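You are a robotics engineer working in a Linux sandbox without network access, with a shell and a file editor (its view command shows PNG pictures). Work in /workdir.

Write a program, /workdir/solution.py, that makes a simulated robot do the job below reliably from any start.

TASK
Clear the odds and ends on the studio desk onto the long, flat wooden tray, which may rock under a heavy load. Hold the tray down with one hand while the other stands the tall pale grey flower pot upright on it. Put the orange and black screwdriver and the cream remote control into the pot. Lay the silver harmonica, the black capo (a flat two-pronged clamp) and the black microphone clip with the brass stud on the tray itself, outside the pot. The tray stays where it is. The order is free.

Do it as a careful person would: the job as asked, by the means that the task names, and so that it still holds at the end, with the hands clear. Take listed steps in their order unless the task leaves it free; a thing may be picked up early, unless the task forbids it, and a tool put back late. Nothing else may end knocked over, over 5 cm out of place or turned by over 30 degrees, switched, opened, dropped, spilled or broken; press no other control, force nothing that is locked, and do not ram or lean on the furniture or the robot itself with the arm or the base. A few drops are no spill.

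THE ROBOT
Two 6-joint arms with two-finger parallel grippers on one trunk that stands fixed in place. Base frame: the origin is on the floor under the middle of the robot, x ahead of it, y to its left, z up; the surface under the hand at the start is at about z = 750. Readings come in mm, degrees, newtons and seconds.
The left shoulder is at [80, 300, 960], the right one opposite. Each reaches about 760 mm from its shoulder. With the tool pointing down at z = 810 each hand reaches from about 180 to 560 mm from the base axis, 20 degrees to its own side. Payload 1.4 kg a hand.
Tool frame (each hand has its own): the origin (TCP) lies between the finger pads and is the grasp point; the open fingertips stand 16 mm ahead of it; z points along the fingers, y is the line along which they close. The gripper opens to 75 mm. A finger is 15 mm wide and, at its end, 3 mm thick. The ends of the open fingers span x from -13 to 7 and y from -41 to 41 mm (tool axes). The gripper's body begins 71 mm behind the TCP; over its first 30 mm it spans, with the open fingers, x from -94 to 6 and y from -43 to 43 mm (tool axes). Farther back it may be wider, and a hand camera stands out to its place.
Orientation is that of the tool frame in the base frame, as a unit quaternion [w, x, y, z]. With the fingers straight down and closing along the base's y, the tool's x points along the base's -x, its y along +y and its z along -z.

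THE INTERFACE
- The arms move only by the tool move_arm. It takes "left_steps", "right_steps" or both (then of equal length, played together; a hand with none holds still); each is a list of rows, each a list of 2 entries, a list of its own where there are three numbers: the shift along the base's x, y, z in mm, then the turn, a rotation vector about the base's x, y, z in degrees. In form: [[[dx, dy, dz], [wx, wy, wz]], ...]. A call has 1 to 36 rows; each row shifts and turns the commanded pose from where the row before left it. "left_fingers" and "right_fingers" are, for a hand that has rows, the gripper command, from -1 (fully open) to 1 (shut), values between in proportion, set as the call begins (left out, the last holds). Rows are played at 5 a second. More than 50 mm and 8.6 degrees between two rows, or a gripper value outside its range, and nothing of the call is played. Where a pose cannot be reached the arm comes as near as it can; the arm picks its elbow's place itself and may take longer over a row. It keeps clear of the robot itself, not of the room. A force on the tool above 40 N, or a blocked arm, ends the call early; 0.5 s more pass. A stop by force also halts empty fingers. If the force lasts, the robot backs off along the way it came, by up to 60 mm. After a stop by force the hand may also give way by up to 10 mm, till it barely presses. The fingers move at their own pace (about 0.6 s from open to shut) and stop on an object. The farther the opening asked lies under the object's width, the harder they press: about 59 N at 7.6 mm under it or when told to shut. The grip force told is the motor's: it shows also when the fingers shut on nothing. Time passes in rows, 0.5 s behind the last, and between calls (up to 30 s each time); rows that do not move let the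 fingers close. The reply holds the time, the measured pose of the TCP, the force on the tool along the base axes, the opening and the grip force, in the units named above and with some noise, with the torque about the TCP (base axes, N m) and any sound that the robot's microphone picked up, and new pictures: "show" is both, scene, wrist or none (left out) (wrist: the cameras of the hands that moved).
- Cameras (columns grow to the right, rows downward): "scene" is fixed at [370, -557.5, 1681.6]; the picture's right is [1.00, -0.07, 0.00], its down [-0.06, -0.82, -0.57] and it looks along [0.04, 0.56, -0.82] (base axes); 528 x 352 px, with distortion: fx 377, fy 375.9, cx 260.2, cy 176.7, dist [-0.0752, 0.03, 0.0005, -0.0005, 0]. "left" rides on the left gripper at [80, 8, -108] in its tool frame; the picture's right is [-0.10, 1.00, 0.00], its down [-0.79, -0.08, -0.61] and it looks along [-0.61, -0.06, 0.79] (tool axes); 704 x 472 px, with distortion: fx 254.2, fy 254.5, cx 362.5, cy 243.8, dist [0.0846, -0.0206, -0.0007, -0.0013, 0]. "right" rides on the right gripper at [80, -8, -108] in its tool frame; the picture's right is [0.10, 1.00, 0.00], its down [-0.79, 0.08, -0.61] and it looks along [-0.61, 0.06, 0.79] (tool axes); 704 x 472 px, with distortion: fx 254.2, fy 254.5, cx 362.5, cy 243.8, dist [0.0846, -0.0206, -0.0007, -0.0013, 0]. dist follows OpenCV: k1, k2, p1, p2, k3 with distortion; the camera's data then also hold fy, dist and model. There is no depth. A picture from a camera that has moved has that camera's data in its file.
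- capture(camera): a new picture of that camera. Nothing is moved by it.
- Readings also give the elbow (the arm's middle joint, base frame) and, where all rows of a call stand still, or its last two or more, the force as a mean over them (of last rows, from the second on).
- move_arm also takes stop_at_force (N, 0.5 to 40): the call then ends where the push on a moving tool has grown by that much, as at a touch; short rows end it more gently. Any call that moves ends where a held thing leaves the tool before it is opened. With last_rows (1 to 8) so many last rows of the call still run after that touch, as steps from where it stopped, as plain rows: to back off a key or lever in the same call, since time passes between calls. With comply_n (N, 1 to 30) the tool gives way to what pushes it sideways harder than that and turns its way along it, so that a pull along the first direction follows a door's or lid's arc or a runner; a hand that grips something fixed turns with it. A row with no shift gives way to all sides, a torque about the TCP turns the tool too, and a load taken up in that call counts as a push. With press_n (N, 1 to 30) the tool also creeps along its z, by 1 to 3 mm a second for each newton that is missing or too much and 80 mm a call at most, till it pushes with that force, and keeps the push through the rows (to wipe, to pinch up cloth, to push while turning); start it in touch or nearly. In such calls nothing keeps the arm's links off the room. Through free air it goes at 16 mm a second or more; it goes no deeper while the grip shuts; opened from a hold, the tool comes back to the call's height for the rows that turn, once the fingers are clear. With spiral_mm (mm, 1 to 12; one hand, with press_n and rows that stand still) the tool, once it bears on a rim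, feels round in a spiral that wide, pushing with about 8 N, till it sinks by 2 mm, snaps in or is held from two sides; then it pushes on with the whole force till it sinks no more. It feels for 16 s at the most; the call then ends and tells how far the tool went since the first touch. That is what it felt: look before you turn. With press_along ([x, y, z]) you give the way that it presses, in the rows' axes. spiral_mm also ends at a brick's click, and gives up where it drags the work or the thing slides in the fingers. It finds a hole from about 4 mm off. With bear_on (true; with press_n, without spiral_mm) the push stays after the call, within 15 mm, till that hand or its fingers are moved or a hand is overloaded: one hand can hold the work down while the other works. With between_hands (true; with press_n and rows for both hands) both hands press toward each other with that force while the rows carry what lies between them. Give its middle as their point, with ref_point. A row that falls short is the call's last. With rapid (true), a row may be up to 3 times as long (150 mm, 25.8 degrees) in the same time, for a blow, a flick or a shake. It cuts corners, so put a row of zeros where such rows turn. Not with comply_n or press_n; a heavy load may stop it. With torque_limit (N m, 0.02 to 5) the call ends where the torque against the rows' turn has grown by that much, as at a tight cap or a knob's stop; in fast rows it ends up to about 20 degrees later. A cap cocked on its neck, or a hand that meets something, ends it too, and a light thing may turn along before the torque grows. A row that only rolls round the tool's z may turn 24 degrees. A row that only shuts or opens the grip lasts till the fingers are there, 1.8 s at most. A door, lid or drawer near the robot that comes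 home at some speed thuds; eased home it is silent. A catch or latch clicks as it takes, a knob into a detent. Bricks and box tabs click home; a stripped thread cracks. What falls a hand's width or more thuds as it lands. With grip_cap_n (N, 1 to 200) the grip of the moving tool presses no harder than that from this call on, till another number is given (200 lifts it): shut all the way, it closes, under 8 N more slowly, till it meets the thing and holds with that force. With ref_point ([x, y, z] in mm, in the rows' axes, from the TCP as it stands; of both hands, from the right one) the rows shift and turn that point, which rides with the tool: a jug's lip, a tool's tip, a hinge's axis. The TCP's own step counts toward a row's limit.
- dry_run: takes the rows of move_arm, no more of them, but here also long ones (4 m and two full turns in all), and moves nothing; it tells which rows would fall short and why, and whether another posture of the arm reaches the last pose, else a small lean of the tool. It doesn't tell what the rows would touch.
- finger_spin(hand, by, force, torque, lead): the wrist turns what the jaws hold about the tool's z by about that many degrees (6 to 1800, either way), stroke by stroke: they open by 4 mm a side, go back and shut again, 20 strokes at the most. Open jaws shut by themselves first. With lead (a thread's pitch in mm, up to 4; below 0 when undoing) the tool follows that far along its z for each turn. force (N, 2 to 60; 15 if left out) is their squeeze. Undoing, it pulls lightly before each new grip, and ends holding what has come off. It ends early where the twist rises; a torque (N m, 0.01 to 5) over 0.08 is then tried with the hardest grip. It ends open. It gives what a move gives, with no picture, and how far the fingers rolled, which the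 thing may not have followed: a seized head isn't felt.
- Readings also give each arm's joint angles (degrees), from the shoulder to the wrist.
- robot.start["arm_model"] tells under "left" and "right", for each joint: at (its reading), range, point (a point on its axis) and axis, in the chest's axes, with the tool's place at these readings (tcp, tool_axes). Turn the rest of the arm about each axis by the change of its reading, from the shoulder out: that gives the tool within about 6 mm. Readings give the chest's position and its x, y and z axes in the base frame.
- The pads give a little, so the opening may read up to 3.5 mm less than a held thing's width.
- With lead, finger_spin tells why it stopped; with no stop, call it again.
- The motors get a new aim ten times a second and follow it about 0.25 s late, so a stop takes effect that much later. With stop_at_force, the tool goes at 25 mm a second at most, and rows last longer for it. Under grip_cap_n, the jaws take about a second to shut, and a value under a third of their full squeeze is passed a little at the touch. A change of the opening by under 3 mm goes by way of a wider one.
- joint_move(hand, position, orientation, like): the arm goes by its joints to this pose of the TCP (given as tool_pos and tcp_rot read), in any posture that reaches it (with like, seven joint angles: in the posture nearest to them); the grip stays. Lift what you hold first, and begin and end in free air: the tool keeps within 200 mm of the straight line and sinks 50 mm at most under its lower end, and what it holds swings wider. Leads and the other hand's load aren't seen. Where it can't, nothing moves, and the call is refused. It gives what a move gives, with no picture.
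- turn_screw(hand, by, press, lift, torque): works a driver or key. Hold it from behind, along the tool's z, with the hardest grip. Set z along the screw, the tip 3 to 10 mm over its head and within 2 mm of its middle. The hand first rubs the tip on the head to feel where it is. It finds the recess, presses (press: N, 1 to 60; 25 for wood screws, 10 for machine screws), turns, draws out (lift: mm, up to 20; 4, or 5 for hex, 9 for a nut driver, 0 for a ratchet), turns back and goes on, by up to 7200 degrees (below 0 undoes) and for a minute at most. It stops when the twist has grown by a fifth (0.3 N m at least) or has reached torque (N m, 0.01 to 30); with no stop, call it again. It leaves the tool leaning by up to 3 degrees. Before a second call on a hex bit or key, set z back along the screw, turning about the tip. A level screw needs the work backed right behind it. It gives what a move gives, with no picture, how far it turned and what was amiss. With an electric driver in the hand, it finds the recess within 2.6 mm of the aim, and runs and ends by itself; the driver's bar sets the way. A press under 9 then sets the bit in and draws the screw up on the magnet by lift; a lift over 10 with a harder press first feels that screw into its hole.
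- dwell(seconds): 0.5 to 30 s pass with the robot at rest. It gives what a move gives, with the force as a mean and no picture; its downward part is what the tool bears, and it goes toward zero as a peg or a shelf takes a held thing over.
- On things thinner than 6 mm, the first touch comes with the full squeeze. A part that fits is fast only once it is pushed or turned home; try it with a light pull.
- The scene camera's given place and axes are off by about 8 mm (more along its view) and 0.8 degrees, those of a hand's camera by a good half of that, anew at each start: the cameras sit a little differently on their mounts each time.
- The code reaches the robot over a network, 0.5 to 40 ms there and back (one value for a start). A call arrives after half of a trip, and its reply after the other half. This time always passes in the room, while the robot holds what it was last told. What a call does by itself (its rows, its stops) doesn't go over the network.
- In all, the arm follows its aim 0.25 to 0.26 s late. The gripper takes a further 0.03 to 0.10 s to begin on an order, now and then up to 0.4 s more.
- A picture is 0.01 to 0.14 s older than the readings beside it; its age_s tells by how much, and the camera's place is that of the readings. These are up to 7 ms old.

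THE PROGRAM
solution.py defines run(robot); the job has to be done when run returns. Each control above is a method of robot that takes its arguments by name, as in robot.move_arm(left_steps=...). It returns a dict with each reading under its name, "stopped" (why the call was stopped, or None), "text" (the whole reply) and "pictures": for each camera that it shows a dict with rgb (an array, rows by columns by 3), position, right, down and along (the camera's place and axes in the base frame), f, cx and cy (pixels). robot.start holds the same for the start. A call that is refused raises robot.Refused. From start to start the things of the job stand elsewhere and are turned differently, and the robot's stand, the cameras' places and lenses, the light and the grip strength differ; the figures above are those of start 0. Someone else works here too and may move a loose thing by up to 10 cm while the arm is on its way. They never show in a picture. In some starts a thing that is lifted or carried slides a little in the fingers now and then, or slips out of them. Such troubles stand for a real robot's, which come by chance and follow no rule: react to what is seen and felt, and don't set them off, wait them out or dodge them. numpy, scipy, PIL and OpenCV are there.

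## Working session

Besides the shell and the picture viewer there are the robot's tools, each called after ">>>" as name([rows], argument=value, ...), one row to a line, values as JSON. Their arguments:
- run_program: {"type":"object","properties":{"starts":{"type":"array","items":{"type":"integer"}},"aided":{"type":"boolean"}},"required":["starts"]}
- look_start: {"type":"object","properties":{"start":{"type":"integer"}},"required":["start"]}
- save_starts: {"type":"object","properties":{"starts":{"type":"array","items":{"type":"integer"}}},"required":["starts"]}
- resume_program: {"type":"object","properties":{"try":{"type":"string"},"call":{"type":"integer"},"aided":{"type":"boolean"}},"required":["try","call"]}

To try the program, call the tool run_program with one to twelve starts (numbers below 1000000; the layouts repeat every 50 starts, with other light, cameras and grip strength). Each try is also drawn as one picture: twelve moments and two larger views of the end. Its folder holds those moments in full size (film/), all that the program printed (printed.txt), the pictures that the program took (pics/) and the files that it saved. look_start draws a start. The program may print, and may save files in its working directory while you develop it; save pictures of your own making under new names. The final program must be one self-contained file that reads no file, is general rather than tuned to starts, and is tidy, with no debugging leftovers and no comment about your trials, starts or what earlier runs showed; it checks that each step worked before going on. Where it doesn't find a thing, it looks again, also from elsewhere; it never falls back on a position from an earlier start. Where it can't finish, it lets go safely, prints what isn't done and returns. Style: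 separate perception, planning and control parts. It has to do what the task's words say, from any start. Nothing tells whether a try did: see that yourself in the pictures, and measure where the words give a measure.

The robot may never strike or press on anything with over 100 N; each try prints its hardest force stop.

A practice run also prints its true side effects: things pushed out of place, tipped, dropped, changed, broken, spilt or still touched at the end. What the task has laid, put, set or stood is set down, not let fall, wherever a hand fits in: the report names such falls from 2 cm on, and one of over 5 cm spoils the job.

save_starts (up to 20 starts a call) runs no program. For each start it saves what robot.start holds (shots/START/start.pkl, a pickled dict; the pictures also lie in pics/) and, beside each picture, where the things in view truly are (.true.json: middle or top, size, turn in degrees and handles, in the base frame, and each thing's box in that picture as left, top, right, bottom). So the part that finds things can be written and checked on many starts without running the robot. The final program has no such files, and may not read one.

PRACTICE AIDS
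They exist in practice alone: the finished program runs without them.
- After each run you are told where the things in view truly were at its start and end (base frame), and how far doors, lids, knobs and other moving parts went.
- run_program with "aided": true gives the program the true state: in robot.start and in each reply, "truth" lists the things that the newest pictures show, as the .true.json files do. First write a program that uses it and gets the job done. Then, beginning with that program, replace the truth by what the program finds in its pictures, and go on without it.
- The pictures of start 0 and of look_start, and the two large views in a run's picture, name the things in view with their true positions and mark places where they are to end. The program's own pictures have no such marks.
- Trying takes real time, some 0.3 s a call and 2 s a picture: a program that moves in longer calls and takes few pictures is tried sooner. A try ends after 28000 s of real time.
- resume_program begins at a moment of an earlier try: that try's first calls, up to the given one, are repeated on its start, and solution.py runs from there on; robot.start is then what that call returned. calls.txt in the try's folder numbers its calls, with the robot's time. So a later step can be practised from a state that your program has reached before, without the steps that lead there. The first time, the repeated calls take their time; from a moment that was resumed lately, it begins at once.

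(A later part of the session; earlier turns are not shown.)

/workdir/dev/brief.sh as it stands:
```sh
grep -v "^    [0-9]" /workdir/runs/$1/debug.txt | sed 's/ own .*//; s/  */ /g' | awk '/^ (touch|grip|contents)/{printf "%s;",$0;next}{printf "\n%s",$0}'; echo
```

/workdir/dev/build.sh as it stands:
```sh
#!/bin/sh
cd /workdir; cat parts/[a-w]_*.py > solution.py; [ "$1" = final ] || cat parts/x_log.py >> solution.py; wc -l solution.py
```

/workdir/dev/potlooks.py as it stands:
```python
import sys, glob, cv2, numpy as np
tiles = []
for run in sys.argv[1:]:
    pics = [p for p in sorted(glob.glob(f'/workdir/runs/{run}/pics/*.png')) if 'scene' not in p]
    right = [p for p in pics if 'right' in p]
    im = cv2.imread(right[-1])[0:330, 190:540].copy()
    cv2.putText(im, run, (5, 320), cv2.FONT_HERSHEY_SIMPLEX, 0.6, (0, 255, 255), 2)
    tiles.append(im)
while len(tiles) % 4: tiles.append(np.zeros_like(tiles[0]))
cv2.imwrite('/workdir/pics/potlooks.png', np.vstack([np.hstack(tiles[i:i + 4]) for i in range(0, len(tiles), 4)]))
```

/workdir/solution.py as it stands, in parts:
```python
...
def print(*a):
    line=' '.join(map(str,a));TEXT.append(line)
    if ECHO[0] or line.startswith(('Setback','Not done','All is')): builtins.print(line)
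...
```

>>> run_program(starts=[113,114,115,118,119,120,121,122,123,124])

```text
start 113: the program ran to its end; ended at 351 s after 117 calls; force stops 0; side effects: none; picture: runs/026_start113/film.png
truly, at the start (base frame, mm): capo middle [574.0, -98.0, 756.0], turned -90.0 degrees; keyboard tray middle [450.0, -60.0, 757.0], turned -90.0 degrees; flower pot middle [620.0, -220.0, 843.0], turned -90.0 degrees; cross screwdriver middle [574.0, 98.0, 765.0], turned -88.0 degrees; remote control middle [373.0, -428.0, 755.0], turned 1.0 degrees; harmonica middle [402.0, 204.0, 760.0], turned 161.0 degrees; microphone clip middle [500.0, 202.0, 765.0], turned -90.0 degrees; fourth a mini keyboard key middle [426.0, 307.0, 767.0], turned to -0.0 degrees (shut 0.0, open 3.0); fourth b mini keyboard key middle [429.0, 288.0, 767.0], turned to -0.0 degrees (shut 0.0, open 3.0); fourth a sharp mini keyboard key middle [448.0, 297.0, 773.0], turned to -0.0 degrees (shut 0.0, open 3.0); fourth g mini keyboard key middle [426.0, 325.0, 767.0], turned to -0.0 degrees (shut 0.0, open 3.0); fourth g sharp mini keyboard key middle [449.0, 315.0, 773.0], turned to -0.0 degrees (shut 0.0, open 3.0); fifth c mini keyboard key middle [431.0, 270.0, 767.0], turned to -0.0 degrees (shut 0.0, open 3.0); fourth f sharp mini keyboard key middle [450.0, 333.0, 773.0], turned to -0.0 degrees (shut 0.0, open 3.0); fourth f mini keyboard key middle [431.0, 344.0, 767.0], turned to -0.0 degrees (shut 0.0, open 3.0); fourth e mini keyboard key middle [431.0, 359.0, 767.0], turned to -0.0 degrees (shut 0.0, open 3.0)
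truly, at the end (base frame, mm): capo middle [464.0, 1.0, 764.0], turned -1.0 degrees; keyboard tray middle [450.0, -60.0, 757.0], turned -90.0 degrees; flower pot middle [476.0, -168.0, 851.0], turned -83.0 degrees; cross screwdriver middle [469.0, -163.0, 850.0], turned -62.0 degrees; harmonica middle [465.0, 130.0, 768.0], turned 173.0 degrees; microphone clip middle [449.0, 73.0, 773.0], turned -92.0 degrees; fourth g mini keyboard key middle [426.0, 325.0, 767.0], turned to -0.0 degrees (shut 0.0, open 3.0); fourth a mini keyboard key middle [426.0, 307.0, 767.0], turned to -0.0 degrees (shut 0.0, open 3.0); fourth f mini keyboard key middle [431.0, 344.0, 767.0], turned to -0.0 degrees (shut 0.0, open 3.0); fourth e mini keyboard key middle [431.0, 359.0, 767.0], turned to -0.0 degrees (shut 0.0, open 3.0); fourth b mini keyboard key middle [429.0, 288.0, 767.0], turned to -0.0 degrees (shut 0.0, open 3.0); fourth d mini keyboard key middle [428.0, 379.0, 767.0], turned to -0.0 degrees (shut 0.0, open 3.0); fourth f sharp mini keyboard key middle [450.0, 333.0, 773.0], turned to -0.0 degrees (shut 0.0, open 3.0); fourth g sharp mini keyboard key middle [449.0, 315.0, 773.0], turned to -0.0 degrees (shut 0.0, open 3.0); fifth c mini keyboard key middle [431.0, 270.0, 767.0], turned to -0.0 degrees (shut 0.0, open 3.0); fourth a sharp mini keyboard key middle [448.0, 297.0, 773.0], turned to -0.0 degrees (shut 0.0, open 3.0)
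truly, parts that move: fourth a mini keyboard key turns from 0 (shut) to 3 (open) degrees: -0 at the start, -0 to -0 on the way, -0 at the end; fourth b mini keyboard key turns from 0 (shut) to 3 (open) degrees: -0 at the start, -0 to -0 on the way, -0 at the end; fourth a sharp mini keyboard key turns from 0 (shut) to 3 (open) degrees: -0 at the start, -0 to -0 on the way, -0 at the end; fourth g mini keyboard key turns from 0 (shut) to 3 (open) degrees: -0 at the start, -0 to -0 on the way, -0 at the end; fourth g sharp mini keyboard key turns from 0 (shut) to 3 (open) degrees: -0 at the start, -0 to -0 on the way, -0 at the end; fifth c mini keyboard key turns from 0 (shut) to 3 (open) degrees: -0 at the start, -0 to -0 on the way, -0 at the end; fourth f sharp mini keyboard key turns from 0 (shut) to 3 (open) degrees: -0 at the start, -0 to -0 on the way, -0 at the end; fourth f mini keyboard key turns from 0 (shut) to 3 (open) degrees: -0 at the start, -0 to -0 on the way, -0 at the end
Setback: the fingers did not shut on the capo
All is done.

start 114: the program ran to its end; ended at 338 s after 106 calls; force stops 0; side effects: none; picture: runs/026_start114/film.png
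truly, at the start (base frame, mm): capo middle [574.0, -98.0, 756.0], turned -90.0 degrees; keyboard tray middle [450.0, -60.0, 757.0], turned -90.0 degrees; flower pot middle [620.0, -220.0, 843.0], turned -90.0 degrees; cross screwdriver middle [580.0, 50.0, 765.0], turned -90.0 degrees; remote control middle [380.0, -366.0, 755.0], turned 27.0 degrees; harmonica middle [385.0, 219.0, 760.0], turned -90.0 degrees; microphone clip middle [500.0, 202.0, 765.0], turned -90.0 degrees; fourth a mini keyboard key middle [426.0, 307.0, 767.0], turned to -0.0 degrees (shut 0.0, open 3.0); fourth b mini keyboard key middle [429.0, 288.0, 767.0], turned to -0.0 degrees (shut 0.0, open 3.0); fourth a sharp mini keyboard key middle [448.0, 297.0, 773.0], turned to -0.0 degrees (shut 0.0, open 3.0); fourth g mini keyboard key middle [426.0, 325.0, 767.0], turned to -0.0 degrees (shut 0.0, open 3.0); fourth g sharp mini keyboard key middle [449.0, 315.0, 773.0], turned to -0.0 degrees (shut 0.0, open 3.0); fifth c mini keyboard key middle [431.0, 270.0, 767.0], turned to -0.0 degrees (shut 0.0, open 3.0); fourth f sharp mini keyboard key middle [450.0, 333.0, 773.0], turned to -0.0 degrees (shut 0.0, open 3.0); fourth f mini keyboard key middle [431.0, 344.0, 767.0], turned to -0.0 degrees (shut 0.0, open 3.0); fourth e mini keyboard key middle [431.0, 359.0, 767.0], turned to -0.0 degrees (shut 0.0, open 3.0)
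truly, at the end (base frame, mm): capo middle [462.0, -3.0, 764.0], turned -90.0 degrees; keyboard tray middle [450.0, -60.0, 757.0], turned -90.0 degrees; flower pot middle [461.0, -176.0, 851.0], turned -83.0 degrees; cross screwdriver middle [460.0, -176.0, 862.0], turned 118.0 degrees; harmonica middle [459.0, 129.0, 768.0], turned 0.0 degrees; microphone clip middle [452.0, 73.0, 773.0], turned -90.0 degrees; fourth g mini keyboard key middle [426.0, 325.0, 767.0], turned to -0.0 degrees (shut 0.0, open 3.0); fourth a mini keyboard key middle [426.0, 307.0, 767.0], turned to -0.0 degrees (shut 0.0, open 3.0); fourth f mini keyboard key middle [431.0, 344.0, 767.0], turned to -0.0 degrees (shut 0.0, open 3.0); fourth b mini keyboard key middle [429.0, 288.0, 767.0], turned to -0.0 degrees (shut 0.0, open 3.0); fourth e mini keyboard key middle [431.0, 359.0, 767.0], turned to -0.0 degrees (shut 0.0, open 3.0); fourth d mini keyboard key middle [428.0, 379.0, 767.0], turned to -0.0 degrees (shut 0.0, open 3.0); fifth c mini keyboard key middle [431.0, 270.0, 767.0], turned to -0.0 degrees (shut 0.0, open 3.0); fourth g sharp mini keyboard key middle [449.0, 315.0, 773.0], turned to -0.0 degrees (shut 0.0, open 3.0); fourth f sharp mini keyboard key middle [450.0, 333.0, 773.0], turned to -0.0 degrees (shut 0.0, open 3.0); fourth a sharp mini keyboard key middle [448.0, 297.0, 773.0], turned to -0.0 degrees (shut 0.0, open 3.0)
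truly, parts that move: fourth a mini keyboard key turns from 0 (shut) to 3 (open) degrees: -0 at the start, -0 to -0 on the way, -0 at the end; fourth b mini keyboard key turns from 0 (shut) to 3 (open) degrees: -0 at the start, -0 to -0 on the way, -0 at the end; fourth a sharp mini keyboard key turns from 0 (shut) to 3 (open) degrees: -0 at the start, -0 to -0 on the way, -0 at the end; fourth g mini keyboard key turns from 0 (shut) to 3 (open) degrees: -0 at the start, -0 to -0 on the way, -0 at the end; fourth g sharp mini keyboard key turns from 0 (shut) to 3 (open) degrees: -0 at the start, -0 to -0 on the way, -0 at the end; fifth c mini keyboard key turns from 0 (shut) to 3 (open) degrees: -0 at the start, -0 to -0 on the way, -0 at the end; fourth f sharp mini keyboard key turns from 0 (shut) to 3 (open) degrees: -0 at the start, -0 to -0 on the way, -0 at the end; fourth f mini keyboard key turns from 0 (shut) to 3 (open) degrees: -0 at the start, -0 to -0 on the way, -0 at the end
All is done.

start 115: the program ran to its end; ended at 365 s after 117 calls; force stops 0; side effects: none; picture: runs/026_start115/film.png
truly, at the start (base frame, mm): capo middle [574.0, -48.0, 756.0], turned -90.0 degrees; keyboard tray middle [450.0, -10.0, 757.0], turned -90.0 degrees; flower pot middle [620.0, -170.0, 843.0], turned -90.0 degrees; cross screwdriver middle [580.0, 100.0, 765.0], turned -90.0 degrees; remote control middle [384.0, -356.0, 755.0], turned -177.0 degrees; harmonica middle [385.0, 269.0, 760.0], turned -90.0 degrees; microphone clip middle [511.0, 256.0, 765.0], turned 99.0 degrees; fifth c mini keyboard key middle [431.0, 320.0, 767.0], turned to -0.0 degrees (shut 0.0, open 3.0); fourth b mini keyboard key middle [429.0, 338.0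, 767.0], turned to -0.0 degrees (shut 0.0, open 3.0); stop key middle [471.0, -323.0, 779.0], slid to -0.0 (shut 0.0, open 3.0); fourth a sharp mini keyboard key middle [448.0, 347.0, 773.0], turned to -0.0 degrees (shut 0.0, open 3.0); fourth a mini keyboard key middle [426.0, 357.0, 767.0], turned to -0.0 degrees (shut 0.0, open 3.0); play key middle [471.0, -351.0, 779.0], slid to -0.0 (shut 0.0, open 3.0); fourth g sharp mini keyboard key middle [449.0, 365.0, 773.0], turned to -0.0 degrees (shut 0.0, open 3.0); fourth g mini keyboard key middle [426.0, 375.0, 767.0], turned to -0.0 degrees (shut 0.0, open 3.0); fourth f sharp mini keyboard key middle [450.0, 383.0, 773.0], turned to -0.0 degrees (shut 0.0, open 3.0)
truly, at the end (base frame, mm): capo middle [459.0, 29.0, 764.0], turned 0.0 degrees; keyboard tray middle [450.0, -10.0, 757.0], turned -90.0 degrees; flower pot middle [470.0, -119.0, 851.0], turned -79.0 degrees; cross screwdriver middle [464.0, -106.0, 853.0], turned 16.0 degrees; harmonica middle [458.0, 180.0, 768.0], turned 0.0 degrees; microphone clip middle [461.0, 115.0, 773.0], turned 89.0 degrees; fourth b mini keyboard key middle [429.0, 338.0, 767.0], turned to -0.0 degrees (shut 0.0, open 3.0); fourth a mini keyboard key middle [426.0, 357.0, 767.0], turned to -0.0 degrees (shut 0.0, open 3.0); fifth c mini keyboard key middle [431.0, 320.0, 767.0], turned to -0.0 degrees (shut 0.0, open 3.0); fourth g mini keyboard key middle [426.0, 375.0, 767.0], turned to -0.0 degrees (shut 0.0, open 3.0); fourth a sharp mini keyboard key middle [448.0, 347.0, 773.0], turned to -0.0 degrees (shut 0.0, open 3.0); fourth f mini keyboard key middle [431.0, 394.0, 767.0], turned to -0.0 degrees (shut 0.0, open 3.0); fourth g sharp mini keyboard key middle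 [449.0, 365.0, 773.0], turned to -0.0 degrees (shut 0.0, open 3.0); fourth f sharp mini keyboard key middle [450.0, 383.0, 773.0], turned to -0.0 degrees (shut 0.0, open 3.0); fourth e mini keyboard key middle [431.0, 409.0, 767.0], turned to -0.0 degrees (shut 0.0, open 3.0); fourth d mini keyboard key middle [428.0, 429.0, 767.0], turned to -0.0 degrees (shut 0.0, open 3.0)
truly, parts that move: fifth c mini keyboard key turns from 0 (shut) to 3 (open) degrees: -0 at the start, -0 to -0 on the way, -0 at the end; fourth b mini keyboard key turns from 0 (shut) to 3 (open) degrees: -0 at the start, -0 to -0 on the way, -0 at the end; stop key slides from 0 (shut) to 3 (open) mm: -0 at the start, -0 to -0 on the way, -0 at the end; fourth a sharp mini keyboard key turns from 0 (shut) to 3 (open) degrees: -0 at the start, -0 to -0 on the way, -0 at the end; fourth a mini keyboard key turns from 0 (shut) to 3 (open) degrees: -0 at the start, -0 to -0 on the way, -0 at the end; play key slides from 0 (shut) to 3 (open) mm: -0 at the start, -0 to -0 on the way, -0 at the end; fourth g sharp mini keyboard key turns from 0 (shut) to 3 (open) degrees: -0 at the start, -0 to -0 on the way, -0 at the end; fourth g mini keyboard key turns from 0 (shut) to 3 (open) degrees: -0 at the start, -0 to -0 on the way, -0 at the end
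Setback: stopped in row 9 (left hand): the held thing left the tool; the commanded pose is now the measured one
All is done.

start 118: the program ran to its end; ended at 389 s after 121 calls; force stops 0; side effects: none; picture: runs/026_start118/film.png
truly, at the start (base frame, mm): capo middle [524.0, -48.0, 756.0], turned -90.0 degrees; keyboard tray middle [400.0, -10.0, 757.0], turned -90.0 degrees; flower pot middle [570.0, -170.0, 843.0], turned -90.0 degrees; cross screwdriver middle [530.0, 100.0, 765.0], turned -90.0 degrees; remote control middle [335.0, -315.0, 755.0], turned 0.0 degrees; harmonica middle [377.0, 262.0, 760.0], turned 16.0 degrees; microphone clip middle [532.0, 250.0, 765.0], turned -174.0 degrees; stop key middle [421.0, -323.0, 779.0], slid to -0.0 (shut 0.0, open 3.0); play key middle [421.0, -351.0, 779.0], slid to -0.0 (shut 0.0, open 3.0); fifth c mini keyboard key middle [381.0, 320.0, 767.0], turned to -0.0 degrees (shut 0.0, open 3.0); fourth a sharp mini keyboard key middle [398.0, 347.0, 773.0], turned to -0.0 degrees (shut 0.0, open 3.0); fourth b mini keyboard key middle [379.0, 338.0, 767.0], turned to -0.0 degrees (shut 0.0, open 3.0); solo key middle [472.0, -323.0, 779.0], slid to -0.0 (shut 0.0, open 3.0); fourth g sharp mini keyboard key middle [399.0, 365.0, 773.0], turned to -0.0 degrees (shut 0.0, open 3.0); fourth a mini keyboard key middle [376.0, 357.0, 767.0], turned to -0.0 degrees (shut 0.0, open 3.0); record key middle [421.0, -379.0, 779.0], slid to -0.0 (shut 0.0, open 3.0)
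truly, at the end (base frame, mm): capo middle [398.0, 36.0, 764.0], turned -89.0 degrees; keyboard tray middle [400.0, -11.0, 757.0], turned -90.0 degrees; flower pot middle [419.0, -117.0, 851.0], turned -78.0 degrees; cross screwdriver middle [408.0, -121.0, 851.0], turned -47.0 degrees; harmonica middle [412.0, 176.0, 768.0], turned 2.0 degrees; microphone clip middle [413.0, 121.0, 773.0], turned 170.0 degrees; fourth b mini keyboard key middle [379.0, 338.0, 767.0], turned to -0.0 degrees (shut 0.0, open 3.0); fifth c mini keyboard key middle [381.0, 320.0, 767.0], turned to -0.0 degrees (shut 0.0, open 3.0); fourth a mini keyboard key middle [376.0, 357.0, 767.0], turned to -0.0 degrees (shut 0.0, open 3.0); fourth g mini keyboard key middle [376.0, 375.0, 767.0], turned to -0.0 degrees (shut 0.0, open 3.0); fourth a sharp mini keyboard key middle [398.0, 347.0, 773.0], turned to -0.0 degrees (shut 0.0, open 3.0); fourth g sharp mini keyboard key middle [399.0, 365.0, 773.0], turned to -0.0 degrees (shut 0.0, open 3.0); fourth f mini keyboard key middle [381.0, 394.0, 767.0], turned to -0.0 degrees (shut 0.0, open 3.0); fourth f sharp mini keyboard key middle [400.0, 383.0, 773.0], turned to -0.0 degrees (shut 0.0, open 3.0); fourth e mini keyboard key middle [381.0, 409.0, 767.0], turned to -0.0 degrees (shut 0.0, open 3.0); fourth d mini keyboard key middle [378.0, 429.0, 767.0], turned to -0.0 degrees (shut 0.0, open 3.0)
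truly, parts that move: stop key slides from 0 (shut) to 3 (open) mm: -0 at the start, -0 to -0 on the way, -0 at the end; play key slides from 0 (shut) to 3 (open) mm: -0 at the start, -0 to -0 on the way, -0 at the end; fifth c mini keyboard key turns from 0 (shut) to 3 (open) degrees: -0 at the start, -0 to -0 on the way, -0 at the end; fourth a sharp mini keyboard key turns from 0 (shut) to 3 (open) degrees: -0 at the start, -0 to -0 on the way, -0 at the end; fourth b mini keyboard key turns from 0 (shut) to 3 (open) degrees: -0 at the start, -0 to -0 on the way, -0 at the end; solo key slides from 0 (shut) to 3 (open) mm: -0 at the start, -0 to -0 on the way, -0 at the end; fourth g sharp mini keyboard key turns from 0 (shut) to 3 (open) degrees: -0 at the start, -0 to -0 on the way, -0 at the end; fourth a mini keyboard key turns from 0 (shut) to 3 (open) degrees: -0 at the start, -0 to -0 on the way, -0 at the end
Setback: stopped in row 16 (right hand): the held thing left the tool; the commanded pose is now the measured one
All is done.

start 119: the program ran to its end; ended at 315 s after 103 calls; force stops 0; side effects: none; picture: runs/026_start119/film.png
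truly, at the start (base frame, mm): capo middle [524.0, -48.0, 756.0], turned -90.0 degrees; keyboard tray middle [400.0, -10.0, 757.0], turned -90.0 degrees; flower pot middle [570.0, -170.0, 843.0], turned -90.0 degrees; cross screwdriver middle [530.0, 100.0, 765.0], turned -90.0 degrees; remote control middle [326.0, -368.0, 755.0], turned 179.0 degrees; harmonica middle [335.0, 269.0, 760.0], turned -90.0 degrees; microphone clip middle [485.0, 250.0, 765.0], turned 94.0 degrees; stop key middle [421.0, -323.0, 779.0], slid to -0.0 (shut 0.0, open 3.0); play key middle [421.0, -351.0, 779.0], slid to -0.0 (shut 0.0, open 3.0); fifth c mini keyboard key middle [381.0, 320.0, 767.0], turned to -0.0 degrees (shut 0.0, open 3.0); fourth a sharp mini keyboard key middle [398.0, 347.0, 773.0], turned to -0.0 degrees (shut 0.0, open 3.0); fourth b mini keyboard key middle [379.0, 338.0, 767.0], turned to -0.0 degrees (shut 0.0, open 3.0); fourth g sharp mini keyboard key middle [399.0, 365.0, 773.0], turned to -0.0 degrees (shut 0.0, open 3.0); solo key middle [472.0, -323.0, 779.0], slid to -0.0 (shut 0.0, open 3.0); fourth a mini keyboard key middle [376.0, 357.0, 767.0], turned to -0.0 degrees (shut 0.0, open 3.0); record key middle [421.0, -379.0, 779.0], slid to -0.0 (shut 0.0, open 3.0)
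truly, at the end (base frame, mm): capo middle [414.0, 6.0, 764.0], turned -166.0 degrees; keyboard tray middle [400.0, -10.0, 757.0], turned -90.0 degrees; flower pot middle [417.0, -118.0, 851.0], turned -82.0 degrees; cross screwdriver middle [416.0, -111.0, 858.0], turned -110.0 degrees; remote control middle [418.0, -116.0, 792.0], turned 167.0 degrees; harmonica middle [411.0, 177.0, 768.0], turned -176.0 degrees; microphone clip middle [412.0, 108.0, 773.0], turned 97.0 degrees; fourth b mini keyboard key middle [379.0, 338.0, 767.0], turned to -0.0 degrees (shut 0.0, open 3.0); fifth c mini keyboard key middle [381.0, 320.0, 767.0], turned to -0.0 degrees (shut 0.0, open 3.0); fourth a mini keyboard key middle [376.0, 357.0, 767.0], turned to -0.0 degrees (shut 0.0, open 3.0); fourth a sharp mini keyboard key middle [399.0, 347.0, 773.0], turned to -0.0 degrees (shut 0.0, open 3.0); fourth g mini keyboard key middle [377.0, 375.0, 767.0], turned to -0.0 degrees (shut 0.0, open 3.0); fourth g sharp mini keyboard key middle [399.0, 365.0, 773.0], turned to -0.0 degrees (shut 0.0, open 3.0); fourth f mini keyboard key middle [381.0, 394.0, 767.0], turned to -0.0 degrees (shut 0.0, open 3.0); fourth f sharp mini keyboard key middle [400.0, 383.0, 773.0], turned to -0.0 degrees (shut 0.0, open 3.0); fourth e mini keyboard key middle [381.0, 409.0, 767.0], turned to -0.0 degrees (shut 0.0, open 3.0)
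truly, parts that move: stop key slides from 0 (shut) to 3 (open) mm: -0 at the start, -0 to -0 on the way, -0 at the end; play key slides from 0 (shut) to 3 (open) mm: -0 at the start, -0 to -0 on the way, -0 at the end; fifth c mini keyboard key turns from 0 (shut) to 3 (open) degrees: -0 at the start, -0 to -0 on the way, -0 at the end; fourth a sharp mini keyboard key turns from 0 (shut) to 3 (open) degrees: -0 at the start, -0 to -0 on the way, -0 at the end; fourth b mini keyboard key turns from 0 (shut) to 3 (open) degrees: -0 at the start, -0 to -0 on the way, -0 at the end; fourth g sharp mini keyboard key turns from 0 (shut) to 3 (open) degrees: -0 at the start, -0 to -0 on the way, -0 at the end; solo key slides from 0 (shut) to 3 (open) mm: -0 at the start, -0 to -0 on the way, -0 at the end; fourth a mini keyboard key turns from 0 (shut) to 3 (open) degrees: -0 at the start, -0 to -0 on the way, -0 at the end
All is done.

start 120: the program ran to its end; ended at 326 s after 105 calls; force stops 0; side effects: none; picture: runs/026_start120/film.png
truly, at the start (base frame, mm): capo middle [574.0, 2.0, 756.0], turned -90.0 degrees; keyboard tray middle [450.0, 40.0, 757.0], turned -90.0 degrees; flower pot middle [631.0, -123.0, 843.0], turned -91.0 degrees; cross screwdriver middle [580.0, 150.0, 765.0], turned -90.0 degrees; remote control middle [380.0, -314.0, 755.0], turned 153.0 degrees; harmonica middle [385.0, 319.0, 760.0], turned -90.0 degrees; microphone clip middle [482.0, 304.0, 765.0], turned -83.0 degrees; play key middle [471.0, -301.0, 779.0], slid to -0.0 (shut 0.0, open 3.0); record key middle [471.0, -329.0, 779.0], slid to -0.0 (shut 0.0, open 3.0); stop key middle [471.0, -273.0, 779.0], slid to -0.0 (shut 0.0, open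 3.0); fifth c mini keyboard key middle [431.0, 370.0, 767.0], turned to -0.0 degrees (shut 0.0, open 3.0); fourth b mini keyboard key middle [429.0, 388.0, 767.0], turned to -0.0 degrees (shut 0.0, open 3.0); fourth a sharp mini keyboard key middle [448.0, 397.0, 773.0], turned to -0.0 degrees (shut 0.0, open 3.0); fourth a mini keyboard key middle [426.0, 407.0, 767.0], turned to -0.0 degrees (shut 0.0, open 3.0); arm key middle [522.0, -301.0, 779.0], slid to -0.0 (shut 0.0, open 3.0); rewind key middle [522.0, -329.0, 779.0], slid to -0.0 (shut 0.0, open 3.0)
truly, at the end (base frame, mm): capo middle [464.0, 101.0, 764.0], turned 1.0 degrees; keyboard tray middle [450.0, 39.0, 757.0], turned -90.0 degrees; flower pot middle [462.0, -68.0, 851.0], turned -75.0 degrees; cross screwdriver middle [441.0, -57.0, 853.0], turned -102.0 degrees; remote control middle [465.0, -67.0, 792.0], turned 110.0 degrees; harmonica middle [458.0, 230.0, 768.0], turned 0.0 degrees; microphone clip middle [433.0, 178.0, 773.0], turned -85.0 degrees; fifth c mini keyboard key middle [431.0, 370.0, 767.0], turned to -0.0 degrees (shut 0.0, open 3.0); fourth b mini keyboard key middle [429.0, 388.0, 767.0], turned to -0.0 degrees (shut 0.0, open 3.0); fourth a sharp mini keyboard key middle [448.0, 397.0, 773.0], turned to -0.0 degrees (shut 0.0, open 3.0); fourth g sharp mini keyboard key middle [449.0, 415.0, 773.0], turned to -0.0 degrees (shut 0.0, open 3.0); third c sharp piano key middle [356.0, 312.0, 682.0], turned to -0.0 degrees (shut 0.0, open 4.0); second a sharp piano key middle [356.0, 359.0, 682.0], turned to -0.0 degrees (shut 0.0, open 4.0); third d sharp piano key middle [356.0, 288.0, 682.0], turned to -0.0 degrees (shut 0.0, open 4.0); second g sharp piano key middle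 [356.0, 382.0, 682.0], turned to -0.0 degrees (shut 0.0, open 4.0); third c piano key middle [314.0, 325.0, 669.0], turned to -0.0 degrees (shut 0.0, open 4.0)
truly, parts that move: play key slides from 0 (shut) to 3 (open) mm: -0 at the start, -0 to -0 on the way, -0 at the end; record key slides from 0 (shut) to 3 (open) mm: -0 at the start, -0 to -0 on the way, -0 at the end; stop key slides from 0 (shut) to 3 (open) mm: -0 at the start, -0 to -0 on the way, -0 at the end; fifth c mini keyboard key turns from 0 (shut) to 3 (open) degrees: -0 at the start, -0 to -0 on the way, -0 at the end; fourth b mini keyboard key turns from 0 (shut) to 3 (open) degrees: -0 at the start, -0 to -0 on the way, -0 at the end; fourth a sharp mini keyboard key turns from 0 (shut) to 3 (open) degrees: -0 at the start, -0 to -0 on the way, -0 at the end; fourth a mini keyboard key turns from 0 (shut) to 3 (open) degrees: -0 at the start, -0 to -0 on the way, -0 at the end; arm key slides from 0 (shut) to 3 (open) mm: -0 at the start, -0 to -0 on the way, -0 at the end
All is done.

start 121: the program ran to its end; ended at 359 s after 109 calls; force stops 0; side effects: none; picture: runs/026_start121/film.png
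truly, at the start (base frame, mm): capo middle [624.0, -48.0, 756.0], turned -90.0 degrees; keyboard tray middle [500.0, -10.0, 757.0], turned -90.0 degrees; flower pot middle [670.0, -170.0, 843.0], turned -90.0 degrees; cross screwdriver middle [630.0, 100.0, 765.0], turned -90.0 degrees; remote control middle [435.0, -315.0, 755.0], turned 0.0 degrees; harmonica middle [435.0, 269.0, 760.0], turned -90.0 degrees; microphone clip middle [508.0, 251.0, 765.0], turned 1.0 degrees; fifth c mini keyboard key middle [481.0, 320.0, 767.0], turned to -0.0 degrees (shut 0.0, open 3.0); fourth b mini keyboard key middle [479.0, 338.0, 767.0], turned to -0.0 degrees (shut 0.0, open 3.0); fourth a mini keyboard key middle [476.0, 357.0, 767.0], turned to -0.0 degrees (shut 0.0, open 3.0); fourth a sharp mini keyboard key middle [498.0, 347.0, 773.0], turned to -0.0 degrees (shut 0.0, open 3.0); stop key middle [521.0, -323.0, 779.0], slid to -0.0 (shut 0.0, open 3.0); fourth g mini keyboard key middle [476.0, 375.0, 767.0], turned to -0.0 degrees (shut 0.0, open 3.0); play key middle [521.0, -351.0, 779.0], slid to -0.0 (shut 0.0, open 3.0); fourth g sharp mini keyboard key middle [499.0, 365.0, 773.0], turned to -0.0 degrees (shut 0.0, open 3.0); fourth f mini keyboard key middle [481.0, 394.0, 767.0], turned to -0.0 degrees (shut 0.0, open 3.0)
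truly, at the end (base frame, mm): capo middle [515.0, 34.0, 764.0], turned -90.0 degrees; keyboard tray middle [501.0, -10.0, 757.0], turned -90.0 degrees; flower pot middle [516.0, -126.0, 851.0], turned -75.0 degrees; cross screwdriver middle [535.0, -112.0, 859.0], turned 148.0 degrees; harmonica middle [502.0, 181.0, 768.0], turned 1.0 degrees; microphone clip middle [519.0, 123.0, 773.0], turned 2.0 degrees; fourth a mini keyboard key middle [476.0, 357.0, 767.0], turned to -0.0 degrees (shut 0.0, open 3.0); fourth b mini keyboard key middle [479.0, 338.0, 767.0], turned to -0.0 degrees (shut 0.0, open 3.0); fifth c mini keyboard key middle [481.0, 320.0, 767.0], turned to -0.0 degrees (shut 0.0, open 3.0); fourth g mini keyboard key middle [476.0, 375.0, 767.0], turned to -0.0 degrees (shut 0.0, open 3.0); fourth f mini keyboard key middle [481.0, 394.0, 767.0], turned to -0.0 degrees (shut 0.0, open 3.0); fourth a sharp mini keyboard key middle [498.0, 347.0, 773.0], turned to -0.0 degrees (shut 0.0, open 3.0); fourth g sharp mini keyboard key middle [499.0, 365.0, 773.0], turned to -0.0 degrees (shut 0.0, open 3.0); fourth e mini keyboard key middle [481.0, 409.0, 767.0], turned to -0.0 degrees (shut 0.0, open 3.0); second a piano key middle [356.0, 321.0, 668.0], turned to -0.0 degrees (shut 0.0, open 4.0); fourth f sharp mini keyboard key middle [500.0, 383.0, 773.0], turned to -0.0 degrees (shut 0.0, open 3.0)
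truly, parts that move: fifth c mini keyboard key turns from 0 (shut) to 3 (open) degrees: -0 at the start, -0 to -0 on the way, -0 at the end; fourth b mini keyboard key turns from 0 (shut) to 3 (open) degrees: -0 at the start, -0 to -0 on the way, -0 at the end; fourth a mini keyboard key turns from 0 (shut) to 3 (open) degrees: -0 at the start, -0 to -0 on the way, -0 at the end; fourth a sharp mini keyboard key turns from 0 (shut) to 3 (open) degrees: -0 at the start, -0 to -0 on the way, -0 at the end; stop key slides from 0 (shut) to 3 (open) mm: -0 at the start, -0 to -0 on the way, -0 at the end; fourth g mini keyboard key turns from 0 (shut) to 3 (open) degrees: -0 at the start, -0 to -0 on the way, -0 at the end; play key slides from 0 (shut) to 3 (open) mm: -0 at the start, -0 to -0 on the way, -0 at the end; fourth g sharp mini keyboard key turns from 0 (shut) to 3 (open) degrees: -0 at the start, -0 to -0 on the way, -0 at the end
All is done.

start 122: the program ran to its end; ended at 320 s after 104 calls; force stops 0; side effects: none; picture: runs/026_start122/film.png
truly, at the start (base frame, mm): capo middle [574.0, 2.0, 756.0], turned -90.0 degrees; keyboard tray middle [450.0, 40.0, 757.0], turned -90.0 degrees; flower pot middle [620.0, -120.0, 843.0], turned -90.0 degrees; cross screwdriver middle [581.0, 198.0, 765.0], turned -89.0 degrees; remote control middle [402.0, -268.0, 755.0], turned 179.0 degrees; harmonica middle [385.0, 319.0, 760.0], turned -90.0 degrees; microphone clip middle [450.0, 306.0, 765.0], turned -102.0 degrees; play key middle [471.0, -301.0, 779.0], slid to -0.0 (shut 0.0, open 3.0); stop key middle [471.0, -273.0, 779.0], slid to -0.0 (shut 0.0, open 3.0); record key middle [471.0, -329.0, 779.0], slid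 to -0.0 (shut 0.0, open 3.0); fifth c mini keyboard key middle [431.0, 370.0, 767.0], turned to -0.0 degrees (shut 0.0, open 3.0); fourth b mini keyboard key middle [429.0, 388.0, 767.0], turned to -0.0 degrees (shut 0.0, open 3.0); fourth a sharp mini keyboard key middle [448.0, 397.0, 773.0], turned to -0.0 degrees (shut 0.0, open 3.0); fourth a mini keyboard key middle [426.0, 407.0, 767.0], turned to -0.0 degrees (shut 0.0, open 3.0); arm key middle [522.0, -301.0, 779.0], slid to -0.0 (shut 0.0, open 3.0); solo key middle [522.0, -273.0, 779.0], slid to -0.0 (shut 0.0, open 3.0)
truly, at the end (base frame, mm): capo middle [469.0, 88.0, 764.0], turned -1.0 degrees; keyboard tray middle [450.0, 40.0, 757.0], turned -90.0 degrees; flower pot middle [459.0, -67.0, 851.0], turned -79.0 degrees; cross screwdriver middle [459.0, -60.0, 857.0], turned -54.0 degrees; remote control middle [458.0, -65.0, 792.0], turned -146.0 degrees; harmonica middle [457.0, 231.0, 768.0], turned -179.0 degrees; microphone clip middle [429.0, 157.0, 773.0], turned -90.0 degrees; fifth c mini keyboard key middle [431.0, 370.0, 767.0], turned to -0.0 degrees (shut 0.0, open 3.0); fourth b mini keyboard key middle [429.0, 388.0, 767.0], turned to -0.0 degrees (shut 0.0, open 3.0); fourth a mini keyboard key middle [426.0, 407.0, 767.0], turned to -0.0 degrees (shut 0.0, open 3.0); fourth a sharp mini keyboard key middle [448.0, 397.0, 773.0], turned to -0.0 degrees (shut 0.0, open 3.0); fourth g mini keyboard key middle [426.0, 425.0, 767.0], turned to -0.0 degrees (shut 0.0, open 3.0); fourth g sharp mini keyboard key middle [449.0, 415.0, 773.0], turned to -0.0 degrees (shut 0.0, open 3.0); fourth f mini keyboard key middle [431.0, 444.0, 767.0], turned to -0.0 degrees (shut 0.0, open 3.0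); fourth f sharp mini keyboard key middle [450.0, 433.0, 773.0], turned to -0.0 degrees (shut 0.0, open 3.0); fourth e mini keyboard key middle [431.0, 459.0, 767.0], turned to -0.0 degrees (shut 0.0, open 3.0)
truly, parts that move: play key slides from 0 (shut) to 3 (open) mm: -0 at the start, -0 to -0 on the way, -0 at the end; stop key slides from 0 (shut) to 3 (open) mm: -0 at the start, -0 to -0 on the way, -0 at the end; record key slides from 0 (shut) to 3 (open) mm: -0 at the start, -0 to -0 on the way, -0 at the end; fifth c mini keyboard key turns from 0 (shut) to 3 (open) degrees: -0 at the start, -0 to -0 on the way, -0 at the end; fourth b mini keyboard key turns from 0 (shut) to 3 (open) degrees: -0 at the start, -0 to -0 on the way, -0 at the end; fourth a sharp mini keyboard key turns from 0 (shut) to 3 (open) degrees: -0 at the start, -0 to -0 on the way, -0 at the end; fourth a mini keyboard key turns from 0 (shut) to 3 (open) degrees: -0 at the start, -0 to -0 on the way, -0 at the end; arm key slides from 0 (shut) to 3 (open) mm: -0 at the start, -0 to -0 on the way, -0 at the end
All is done.

start 123: the program ran to its end; ended at 402 s after 130 calls; force stops 0; side effects: none; picture: runs/026_start123/film.png
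truly, at the start (base frame, mm): capo middle [574.0, 2.0, 756.0], turned -90.0 degrees; keyboard tray middle [443.0, 38.0, 757.0], turned -88.0 degrees; flower pot middle [620.0, -120.0, 843.0], turned -90.0 degrees; cross screwdriver middle [580.0, 150.0, 765.0], turned -90.0 degrees; remote control middle [370.0, -260.0, 755.0], turned -179.0 degrees; harmonica middle [393.0, 315.0, 760.0], turned 13.0 degrees; microphone clip middle [500.0, 302.0, 765.0], turned -90.0 degrees; play key middle [471.0, -301.0, 779.0], slid to -0.0 (shut 0.0, open 3.0); stop key middle [471.0, -273.0, 779.0], slid to -0.0 (shut 0.0, open 3.0); record key middle [471.0, -329.0, 779.0], slid to -0.0 (shut 0.0, open 3.0); fifth c mini keyboard key middle [431.0, 370.0, 767.0], turned to -0.0 degrees (shut 0.0, open 3.0); fourth b mini keyboard key middle [429.0, 388.0, 767.0], turned to -0.0 degrees (shut 0.0, open 3.0); fourth a sharp mini keyboard key middle [448.0, 397.0, 773.0], turned to -0.0 degrees (shut 0.0, open 3.0); fourth a mini keyboard key middle [426.0, 407.0, 767.0], turned to -0.0 degrees (shut 0.0, open 3.0); arm key middle [522.0, -301.0, 779.0], slid to -0.0 (shut 0.0, open 3.0); solo key middle [522.0, -273.0, 779.0], slid to -0.0 (shut 0.0, open 3.0)
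truly, at the end (base frame, mm): capo middle [443.0, 70.0, 764.0], turned -4.0 degrees; keyboard tray middle [443.0, 38.0, 757.0], turned -88.0 degrees; flower pot middle [459.0, -72.0, 851.0], turned -81.0 degrees; cross screwdriver middle [464.0, -89.0, 853.0], turned 41.0 degrees; remote control middle [461.0, -70.0, 791.0], turned -55.0 degrees; harmonica middle [449.0, 227.0, 768.0], turned -3.0 degrees; microphone clip middle [449.0, 167.0, 773.0], turned -91.0 degrees; fifth c mini keyboard key middle [431.0, 370.0, 767.0], turned to -0.0 degrees (shut 0.0, open 3.0); fourth b mini keyboard key middle [429.0, 388.0, 767.0], turned to -0.0 degrees (shut 0.0, open 3.0); fourth a mini keyboard key middle [426.0, 407.0, 767.0], turned to -0.0 degrees (shut 0.0, open 3.0); fourth a sharp mini keyboard key middle [448.0, 397.0, 773.0], turned to -0.0 degrees (shut 0.0, open 3.0); fourth g mini keyboard key middle [426.0, 425.0, 767.0], turned to -0.0 degrees (shut 0.0, open 3.0); fourth g sharp mini keyboard key middle [449.0, 415.0, 773.0], turned to -0.0 degrees (shut 0.0, open 3.0); fourth f mini keyboard key middle [431.0, 444.0, 767.0], turned to -0.0 degrees (shut 0.0, open 3.0); fourth f sharp mini keyboard key middle [450.0, 433.0, 773.0], turned to -0.0 degrees (shut 0.0, open 3.0); fourth e mini keyboard key middle [431.0, 459.0, 767.0], turned to -0.0 degrees (shut 0.0, open 3.0)
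truly, parts that move: play key slides from 0 (shut) to 3 (open) mm: -0 at the start, -0 to -0 on the way, -0 at the end; stop key slides from 0 (shut) to 3 (open) mm: -0 at the start, -0 to -0 on the way, -0 at the end; record key slides from 0 (shut) to 3 (open) mm: -0 at the start, -0 to -0 on the way, -0 at the end; fifth c mini keyboard key turns from 0 (shut) to 3 (open) degrees: -0 at the start, -0 to -0 on the way, -0 at the end; fourth b mini keyboard key turns from 0 (shut) to 3 (open) degrees: -0 at the start, -0 to -0 on the way, -0 at the end; fourth a sharp mini keyboard key turns from 0 (shut) to 3 (open) degrees: -0 at the start, -0 to -0 on the way, -0 at the end; fourth a mini keyboard key turns from 0 (shut) to 3 (open) degrees: -0 at the start, -0 to -0 on the way, -0 at the end; arm key slides from 0 (shut) to 3 (open) mm: -0 at the start, -0 to -0 on the way, -0 at the end
Setback: stopped in row 12 (left hand): the held thing left the tool; the commanded pose is now the measured one
Setback: stopped in row 9 (left hand): the held thing left the tool; the commanded pose is now the measured one
All is done.

start 124: the program ran to its end; ended at 336 s after 108 calls; force stops 0; side effects: none; picture: runs/026_start124/film.png
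truly, at the start (base frame, mm): capo middle [574.0, -48.0, 756.0], turned -90.0 degrees; keyboard tray middle [450.0, -10.0, 757.0], turned -90.0 degrees; flower pot middle [620.0, -170.0, 843.0], turned -90.0 degrees; cross screwdriver middle [580.0, 100.0, 765.0], turned -90.0 degrees; remote control middle [385.0, -315.0, 755.0], turned 0.0 degrees; harmonica middle [385.0, 269.0, 760.0], turned -90.0 degrees; microphone clip middle [597.0, 252.0, 765.0], turned -179.0 degrees; fifth c mini keyboard key middle [431.0, 320.0, 767.0], turned to -0.0 degrees (shut 0.0, open 3.0); fourth b mini keyboard key middle [429.0, 338.0, 767.0], turned to -0.0 degrees (shut 0.0, open 3.0); stop key middle [471.0, -323.0, 779.0], slid to -0.0 (shut 0.0, open 3.0); fourth a sharp mini keyboard key middle [448.0, 347.0, 773.0], turned to -0.0 degrees (shut 0.0, open 3.0); fourth a mini keyboard key middle [426.0, 357.0, 767.0], turned to -0.0 degrees (shut 0.0, open 3.0); play key middle [471.0, -351.0, 779.0], slid to -0.0 (shut 0.0, open 3.0); fourth g sharp mini keyboard key middle [449.0, 365.0, 773.0], turned to -0.0 degrees (shut 0.0, open 3.0); fourth g mini keyboard key middle [426.0, 375.0, 767.0], turned to -0.0 degrees (shut 0.0, open 3.0); fourth f sharp mini keyboard key middle [450.0, 383.0, 773.0], turned to -0.0 degrees (shut 0.0, open 3.0)
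truly, at the end (base frame, mm): capo middle [459.0, 19.0, 764.0], turned -89.0 degrees; keyboard tray middle [450.0, -10.0, 757.0], turned -90.0 degrees; flower pot middle [464.0, -122.0, 851.0], turned -80.0 degrees; cross screwdriver middle [451.0, -126.0, 850.0], turned -46.0 degrees; harmonica middle [457.0, 181.0, 768.0], turned -1.0 degrees; microphone clip middle [447.0, 113.0, 773.0], turned 169.0 degrees; fourth b mini keyboard key middle [429.0, 338.0, 767.0], turned to -0.0 degrees (shut 0.0, open 3.0); fourth a mini keyboard key middle [426.0, 357.0, 767.0], turned to -0.0 degrees (shut 0.0, open 3.0); fifth c mini keyboard key middle [431.0, 320.0, 767.0], turned to -0.0 degrees (shut 0.0, open 3.0); fourth g mini keyboard key middle [426.0, 375.0, 767.0], turned to -0.0 degrees (shut 0.0, open 3.0); fourth a sharp mini keyboard key middle [448.0, 347.0, 773.0], turned to -0.0 degrees (shut 0.0, open 3.0); fourth f mini keyboard key middle [431.0, 394.0, 767.0], turned to -0.0 degrees (shut 0.0, open 3.0); fourth g sharp mini keyboard key middle [449.0, 365.0, 773.0], turned to -0.0 degrees (shut 0.0, open 3.0); fourth f sharp mini keyboard key middle [450.0, 383.0, 773.0], turned to -0.0 degrees (shut 0.0, open 3.0); fourth e mini keyboard key middle [431.0, 409.0, 767.0], turned to -0.0 degrees (shut 0.0, open 3.0); fourth d mini keyboard key middle [428.0, 429.0, 767.0], turned to -0.0 degrees (shut 0.0, open 3.0)
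truly, parts that move: fifth c mini keyboard key turns from 0 (shut) to 3 (open) degrees: -0 at the start, -0 to -0 on the way, -0 at the end; fourth b mini keyboard key turns from 0 (shut) to 3 (open) degrees: -0 at the start, -0 to -0 on the way, -0 at the end; stop key slides from 0 (shut) to 3 (open) mm: -0 at the start, -0 to -0 on the way, -0 at the end; fourth a sharp mini keyboard key turns from 0 (shut) to 3 (open) degrees: -0 at the start, -0 to -0 on the way, -0 at the end; fourth a mini keyboard key turns from 0 (shut) to 3 (open) degrees: -0 at the start, -0 to -0 on the way, -0 at the end; play key slides from 0 (shut) to 3 (open) mm: -0 at the start, -0 to -0 on the way, -0 at the end; fourth g sharp mini keyboard key turns from 0 (shut) to 3 (open) degrees: -0 at the start, -0 to -0 on the way, -0 at the end; fourth g mini keyboard key turns from 0 (shut) to 3 (open) degrees: -0 at the start, -0 to -0 on the way, -0 at the end
All is done.
```

```bash
cd /workdir && for d in runs/026_*; do echo -n "${d#runs/026_}: "; grep verify $d/debug.txt | awk '{printf "%s %s %s; ",substr($2,1,4),($NF=="LOST"?$(NF-2):$(NF-1)),($NF=="LOST"?"LOST":"")}'; echo; done; sh dev/brief.sh 026_start113 | grep -n -B6 -A8 "did not shut" | cut -c1-200; python dev/potlooks.py $(cd runs; ls -d 026_*)
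```

```text
start113: harm q0.78 ; clip q0.81 ; capo q0.75 ; 
start114: harm q0.76 ; clip q0.81 ; capo q0.62 ; 
start115: harm q0.82 ; clip q0.85 ; capo q0.74 LOST; capo q0.90 ; 
start118: harm q0.80 ; clip q0.87 ; capo q0.85 ; 
start119: harm q0.76 ; clip q0.84 ; capo q0.86 LOST; capo q0.89 ; 
start120: harm q0.72 ; clip q0.78 ; capo q0.88 ; 
start121: harm q0.78 ; clip q0.84 ; capo q0.69 ; 
start122: harm q0.78 ; clip q0.79 ; capo q0.88 ; 
start123: harm q0.83 ; clip q0.81 ; capo q0.75 ; 
start124: harm q0.74 ; clip q0.85 ; capo q0.87 LOST; capo q0.86 ; 
12- find harmonica [472.5 130.3 171.5] q0.77 v0 pic 21
13-plan clip (-110, 14) left 1.6 w55 o75 skew0 [505 208 767 y-92 l17 t0] 8.0s
14- find clip [506. 210.7 -0.6] q0.75 v0 pic 22 touch 1.9; grip 54.2 of 55; touch 0.6;
15- find clip [454.7 80.8 -3.2] q0.72 v0 pic 35
16-plan capo (-110, 14) right 0.8 w9 o32 skew0 [560 -118 770 y77 l6 t-12] 6.3s
17- find capo [579.6 -98.2 -0.5] q0.81 v0 pic 37 touch 3.2;
18:Setback: the fingers did not shut on the capo
19- find capo [568. -70.5 -2.4] q0.83 v0 pic 46
20-plan capo (-110, 14) right -0.2 w9 o21 skew0 [551 -87 767 y76 l24 t0] 1.9s
21- find capo [565.6 -72.7 -2.4] q0.89 v0 pic 47
22-plan capo (-110, 14) left -0.5 w9 o21 skew0 [547 -76 770 y-103 l29 t16] 3.4s
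23- find capo [566.4 -71.2 0. ] q0.86 v0 pic 49 touch 0.2; grip 7.8 of 9; touch 1.1;
24- find capo [466.8 2.2 89. ] q0.77 v0 pic 62
25-plan pot (-110, 14) right 1.9 w9 o52 skew0 [631 -296 915 y0 l42 t0] 2.5s touch 0.8;
26- find pot [ 618.6 -221.6 0. ] q0.80 v0 pic 67 grip 9.7 of 9; touch 4.0;
```

View /workdir/pics/potlooks.png

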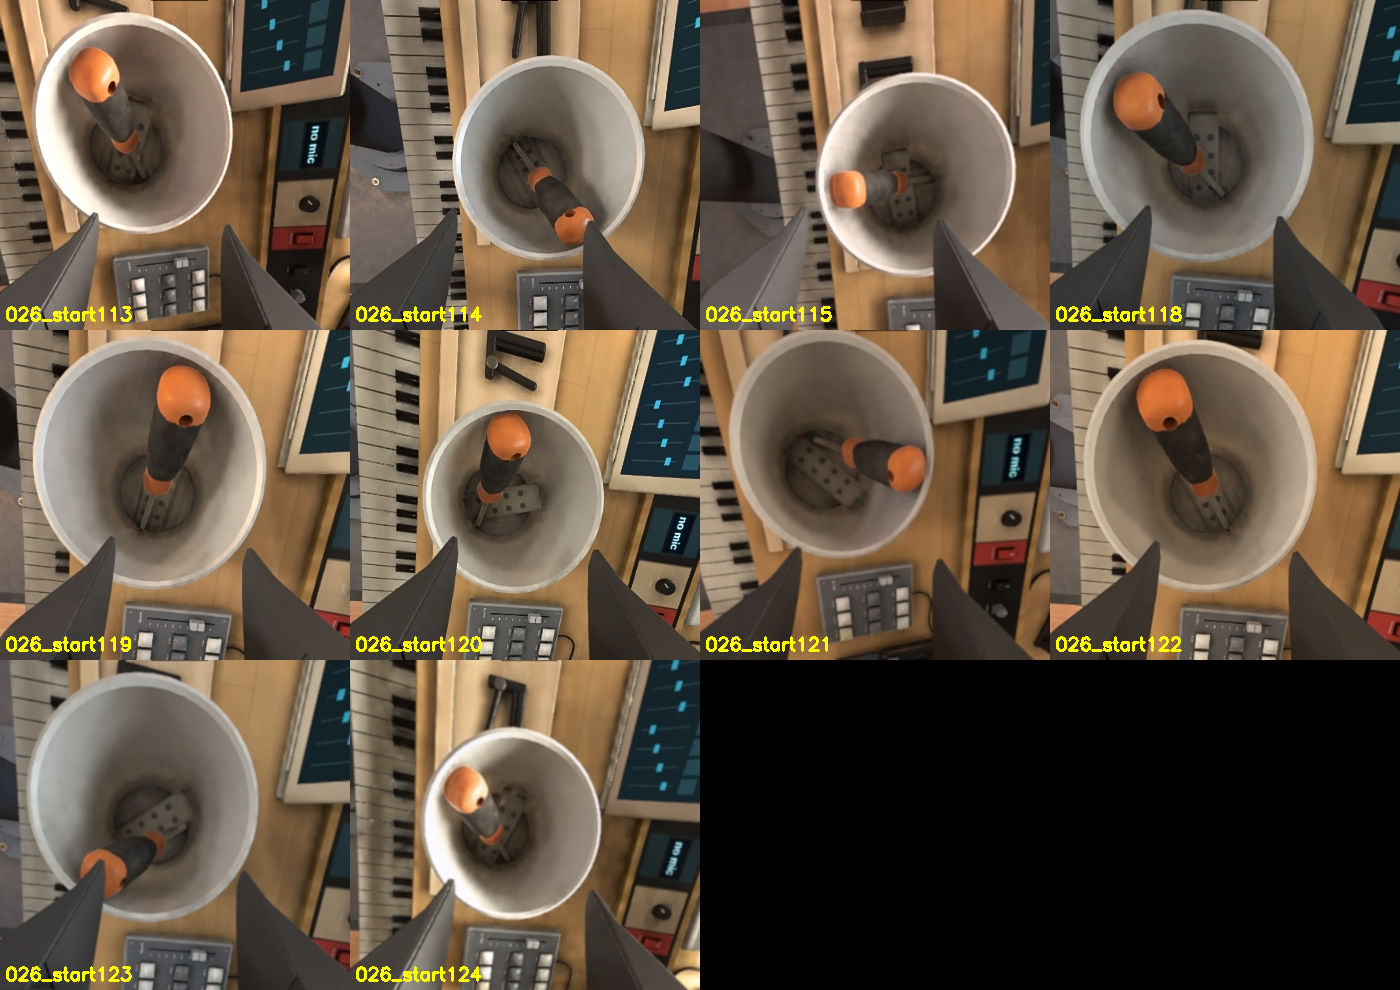

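```bash
cd /workdir && sh dev/build.sh final && cp solution.py /tmp/after.py && cp solution.py dev/final_027.py && python dev/unused.py; awk 'length>120' solution.py | wc -l; grep -nE "open\(|pickle|truth|debug|TODO|print\(|import " solution.py; echo; grep -nE "#|\"\"\"" solution.py | grep -iE "start [0-9]|trial|run [0-9]|earlier|practice|tried|tuned" ; python -m pyflakes solution.py 2>/dev/null; python -c "import solution; print(solution.run)"; rm -rf __pycache__; tail -22 solution.py
```

```text
1934 solution.py
unused ['__init__', 'run']
[0, 0, 0] [8.3, 17.8, 19.2, 8.3, 19.5, 24.9]
[-25, 0, 10] [8.4, 18.7, 20.6, 8.4, 20.1, 24.4]
[-10, 20, -15] [13.6, 24.5, 24.5, 11.5, 23.1, 29.0]
0
7:import copy
8:import itertools
9:from collections import namedtuple
11:import cv2
12:import numpy as np
13:from scipy.ndimage import gaussian_filter1d
14:from scipy.sparse.csgraph import dijkstra
15:from scipy.spatial.transform import Rotation
1880:            print("Setback:", setback)
1934:    print("Not done: " + ", ".join(undone) if undone else "All is done.")

1142:NARROWER, TIGHT = 0.6, 0.4  # the factor between the plays of the openings tried, and the least room for a grasp
1215:    """All ways to grasp a flat-lying thing with one hand, best first; those like one tried before rank lower."""
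<function run at 0x7fbe5743d940>
    def clear_up(self):
        while names := self.pending():
            name = self.next_thing(names)
            if not self.try_to(self.advance, name):
                self.recover()
                self.desk.lost |= {name} & set(self.desk.things)
            self.attempts[name] += 1

    def work(self):
        if any(self.try_to(self.survey, shift) for shift in SURVEY_SHIFTS):
            self.clear_up()
            self.try_to(self.look_over_tray)
            self.clear_up()
            for arm in self.arms.values():
                self.try_to(self.park, arm)


def run(robot):
    job = Job(robot)
    job.work()
    undone = [name for name in ONTO_TRAY + INTO_POT if not job.is_done(name)]
    print("Not done: " + ", ".join(undone) if undone else "All is done.")
```

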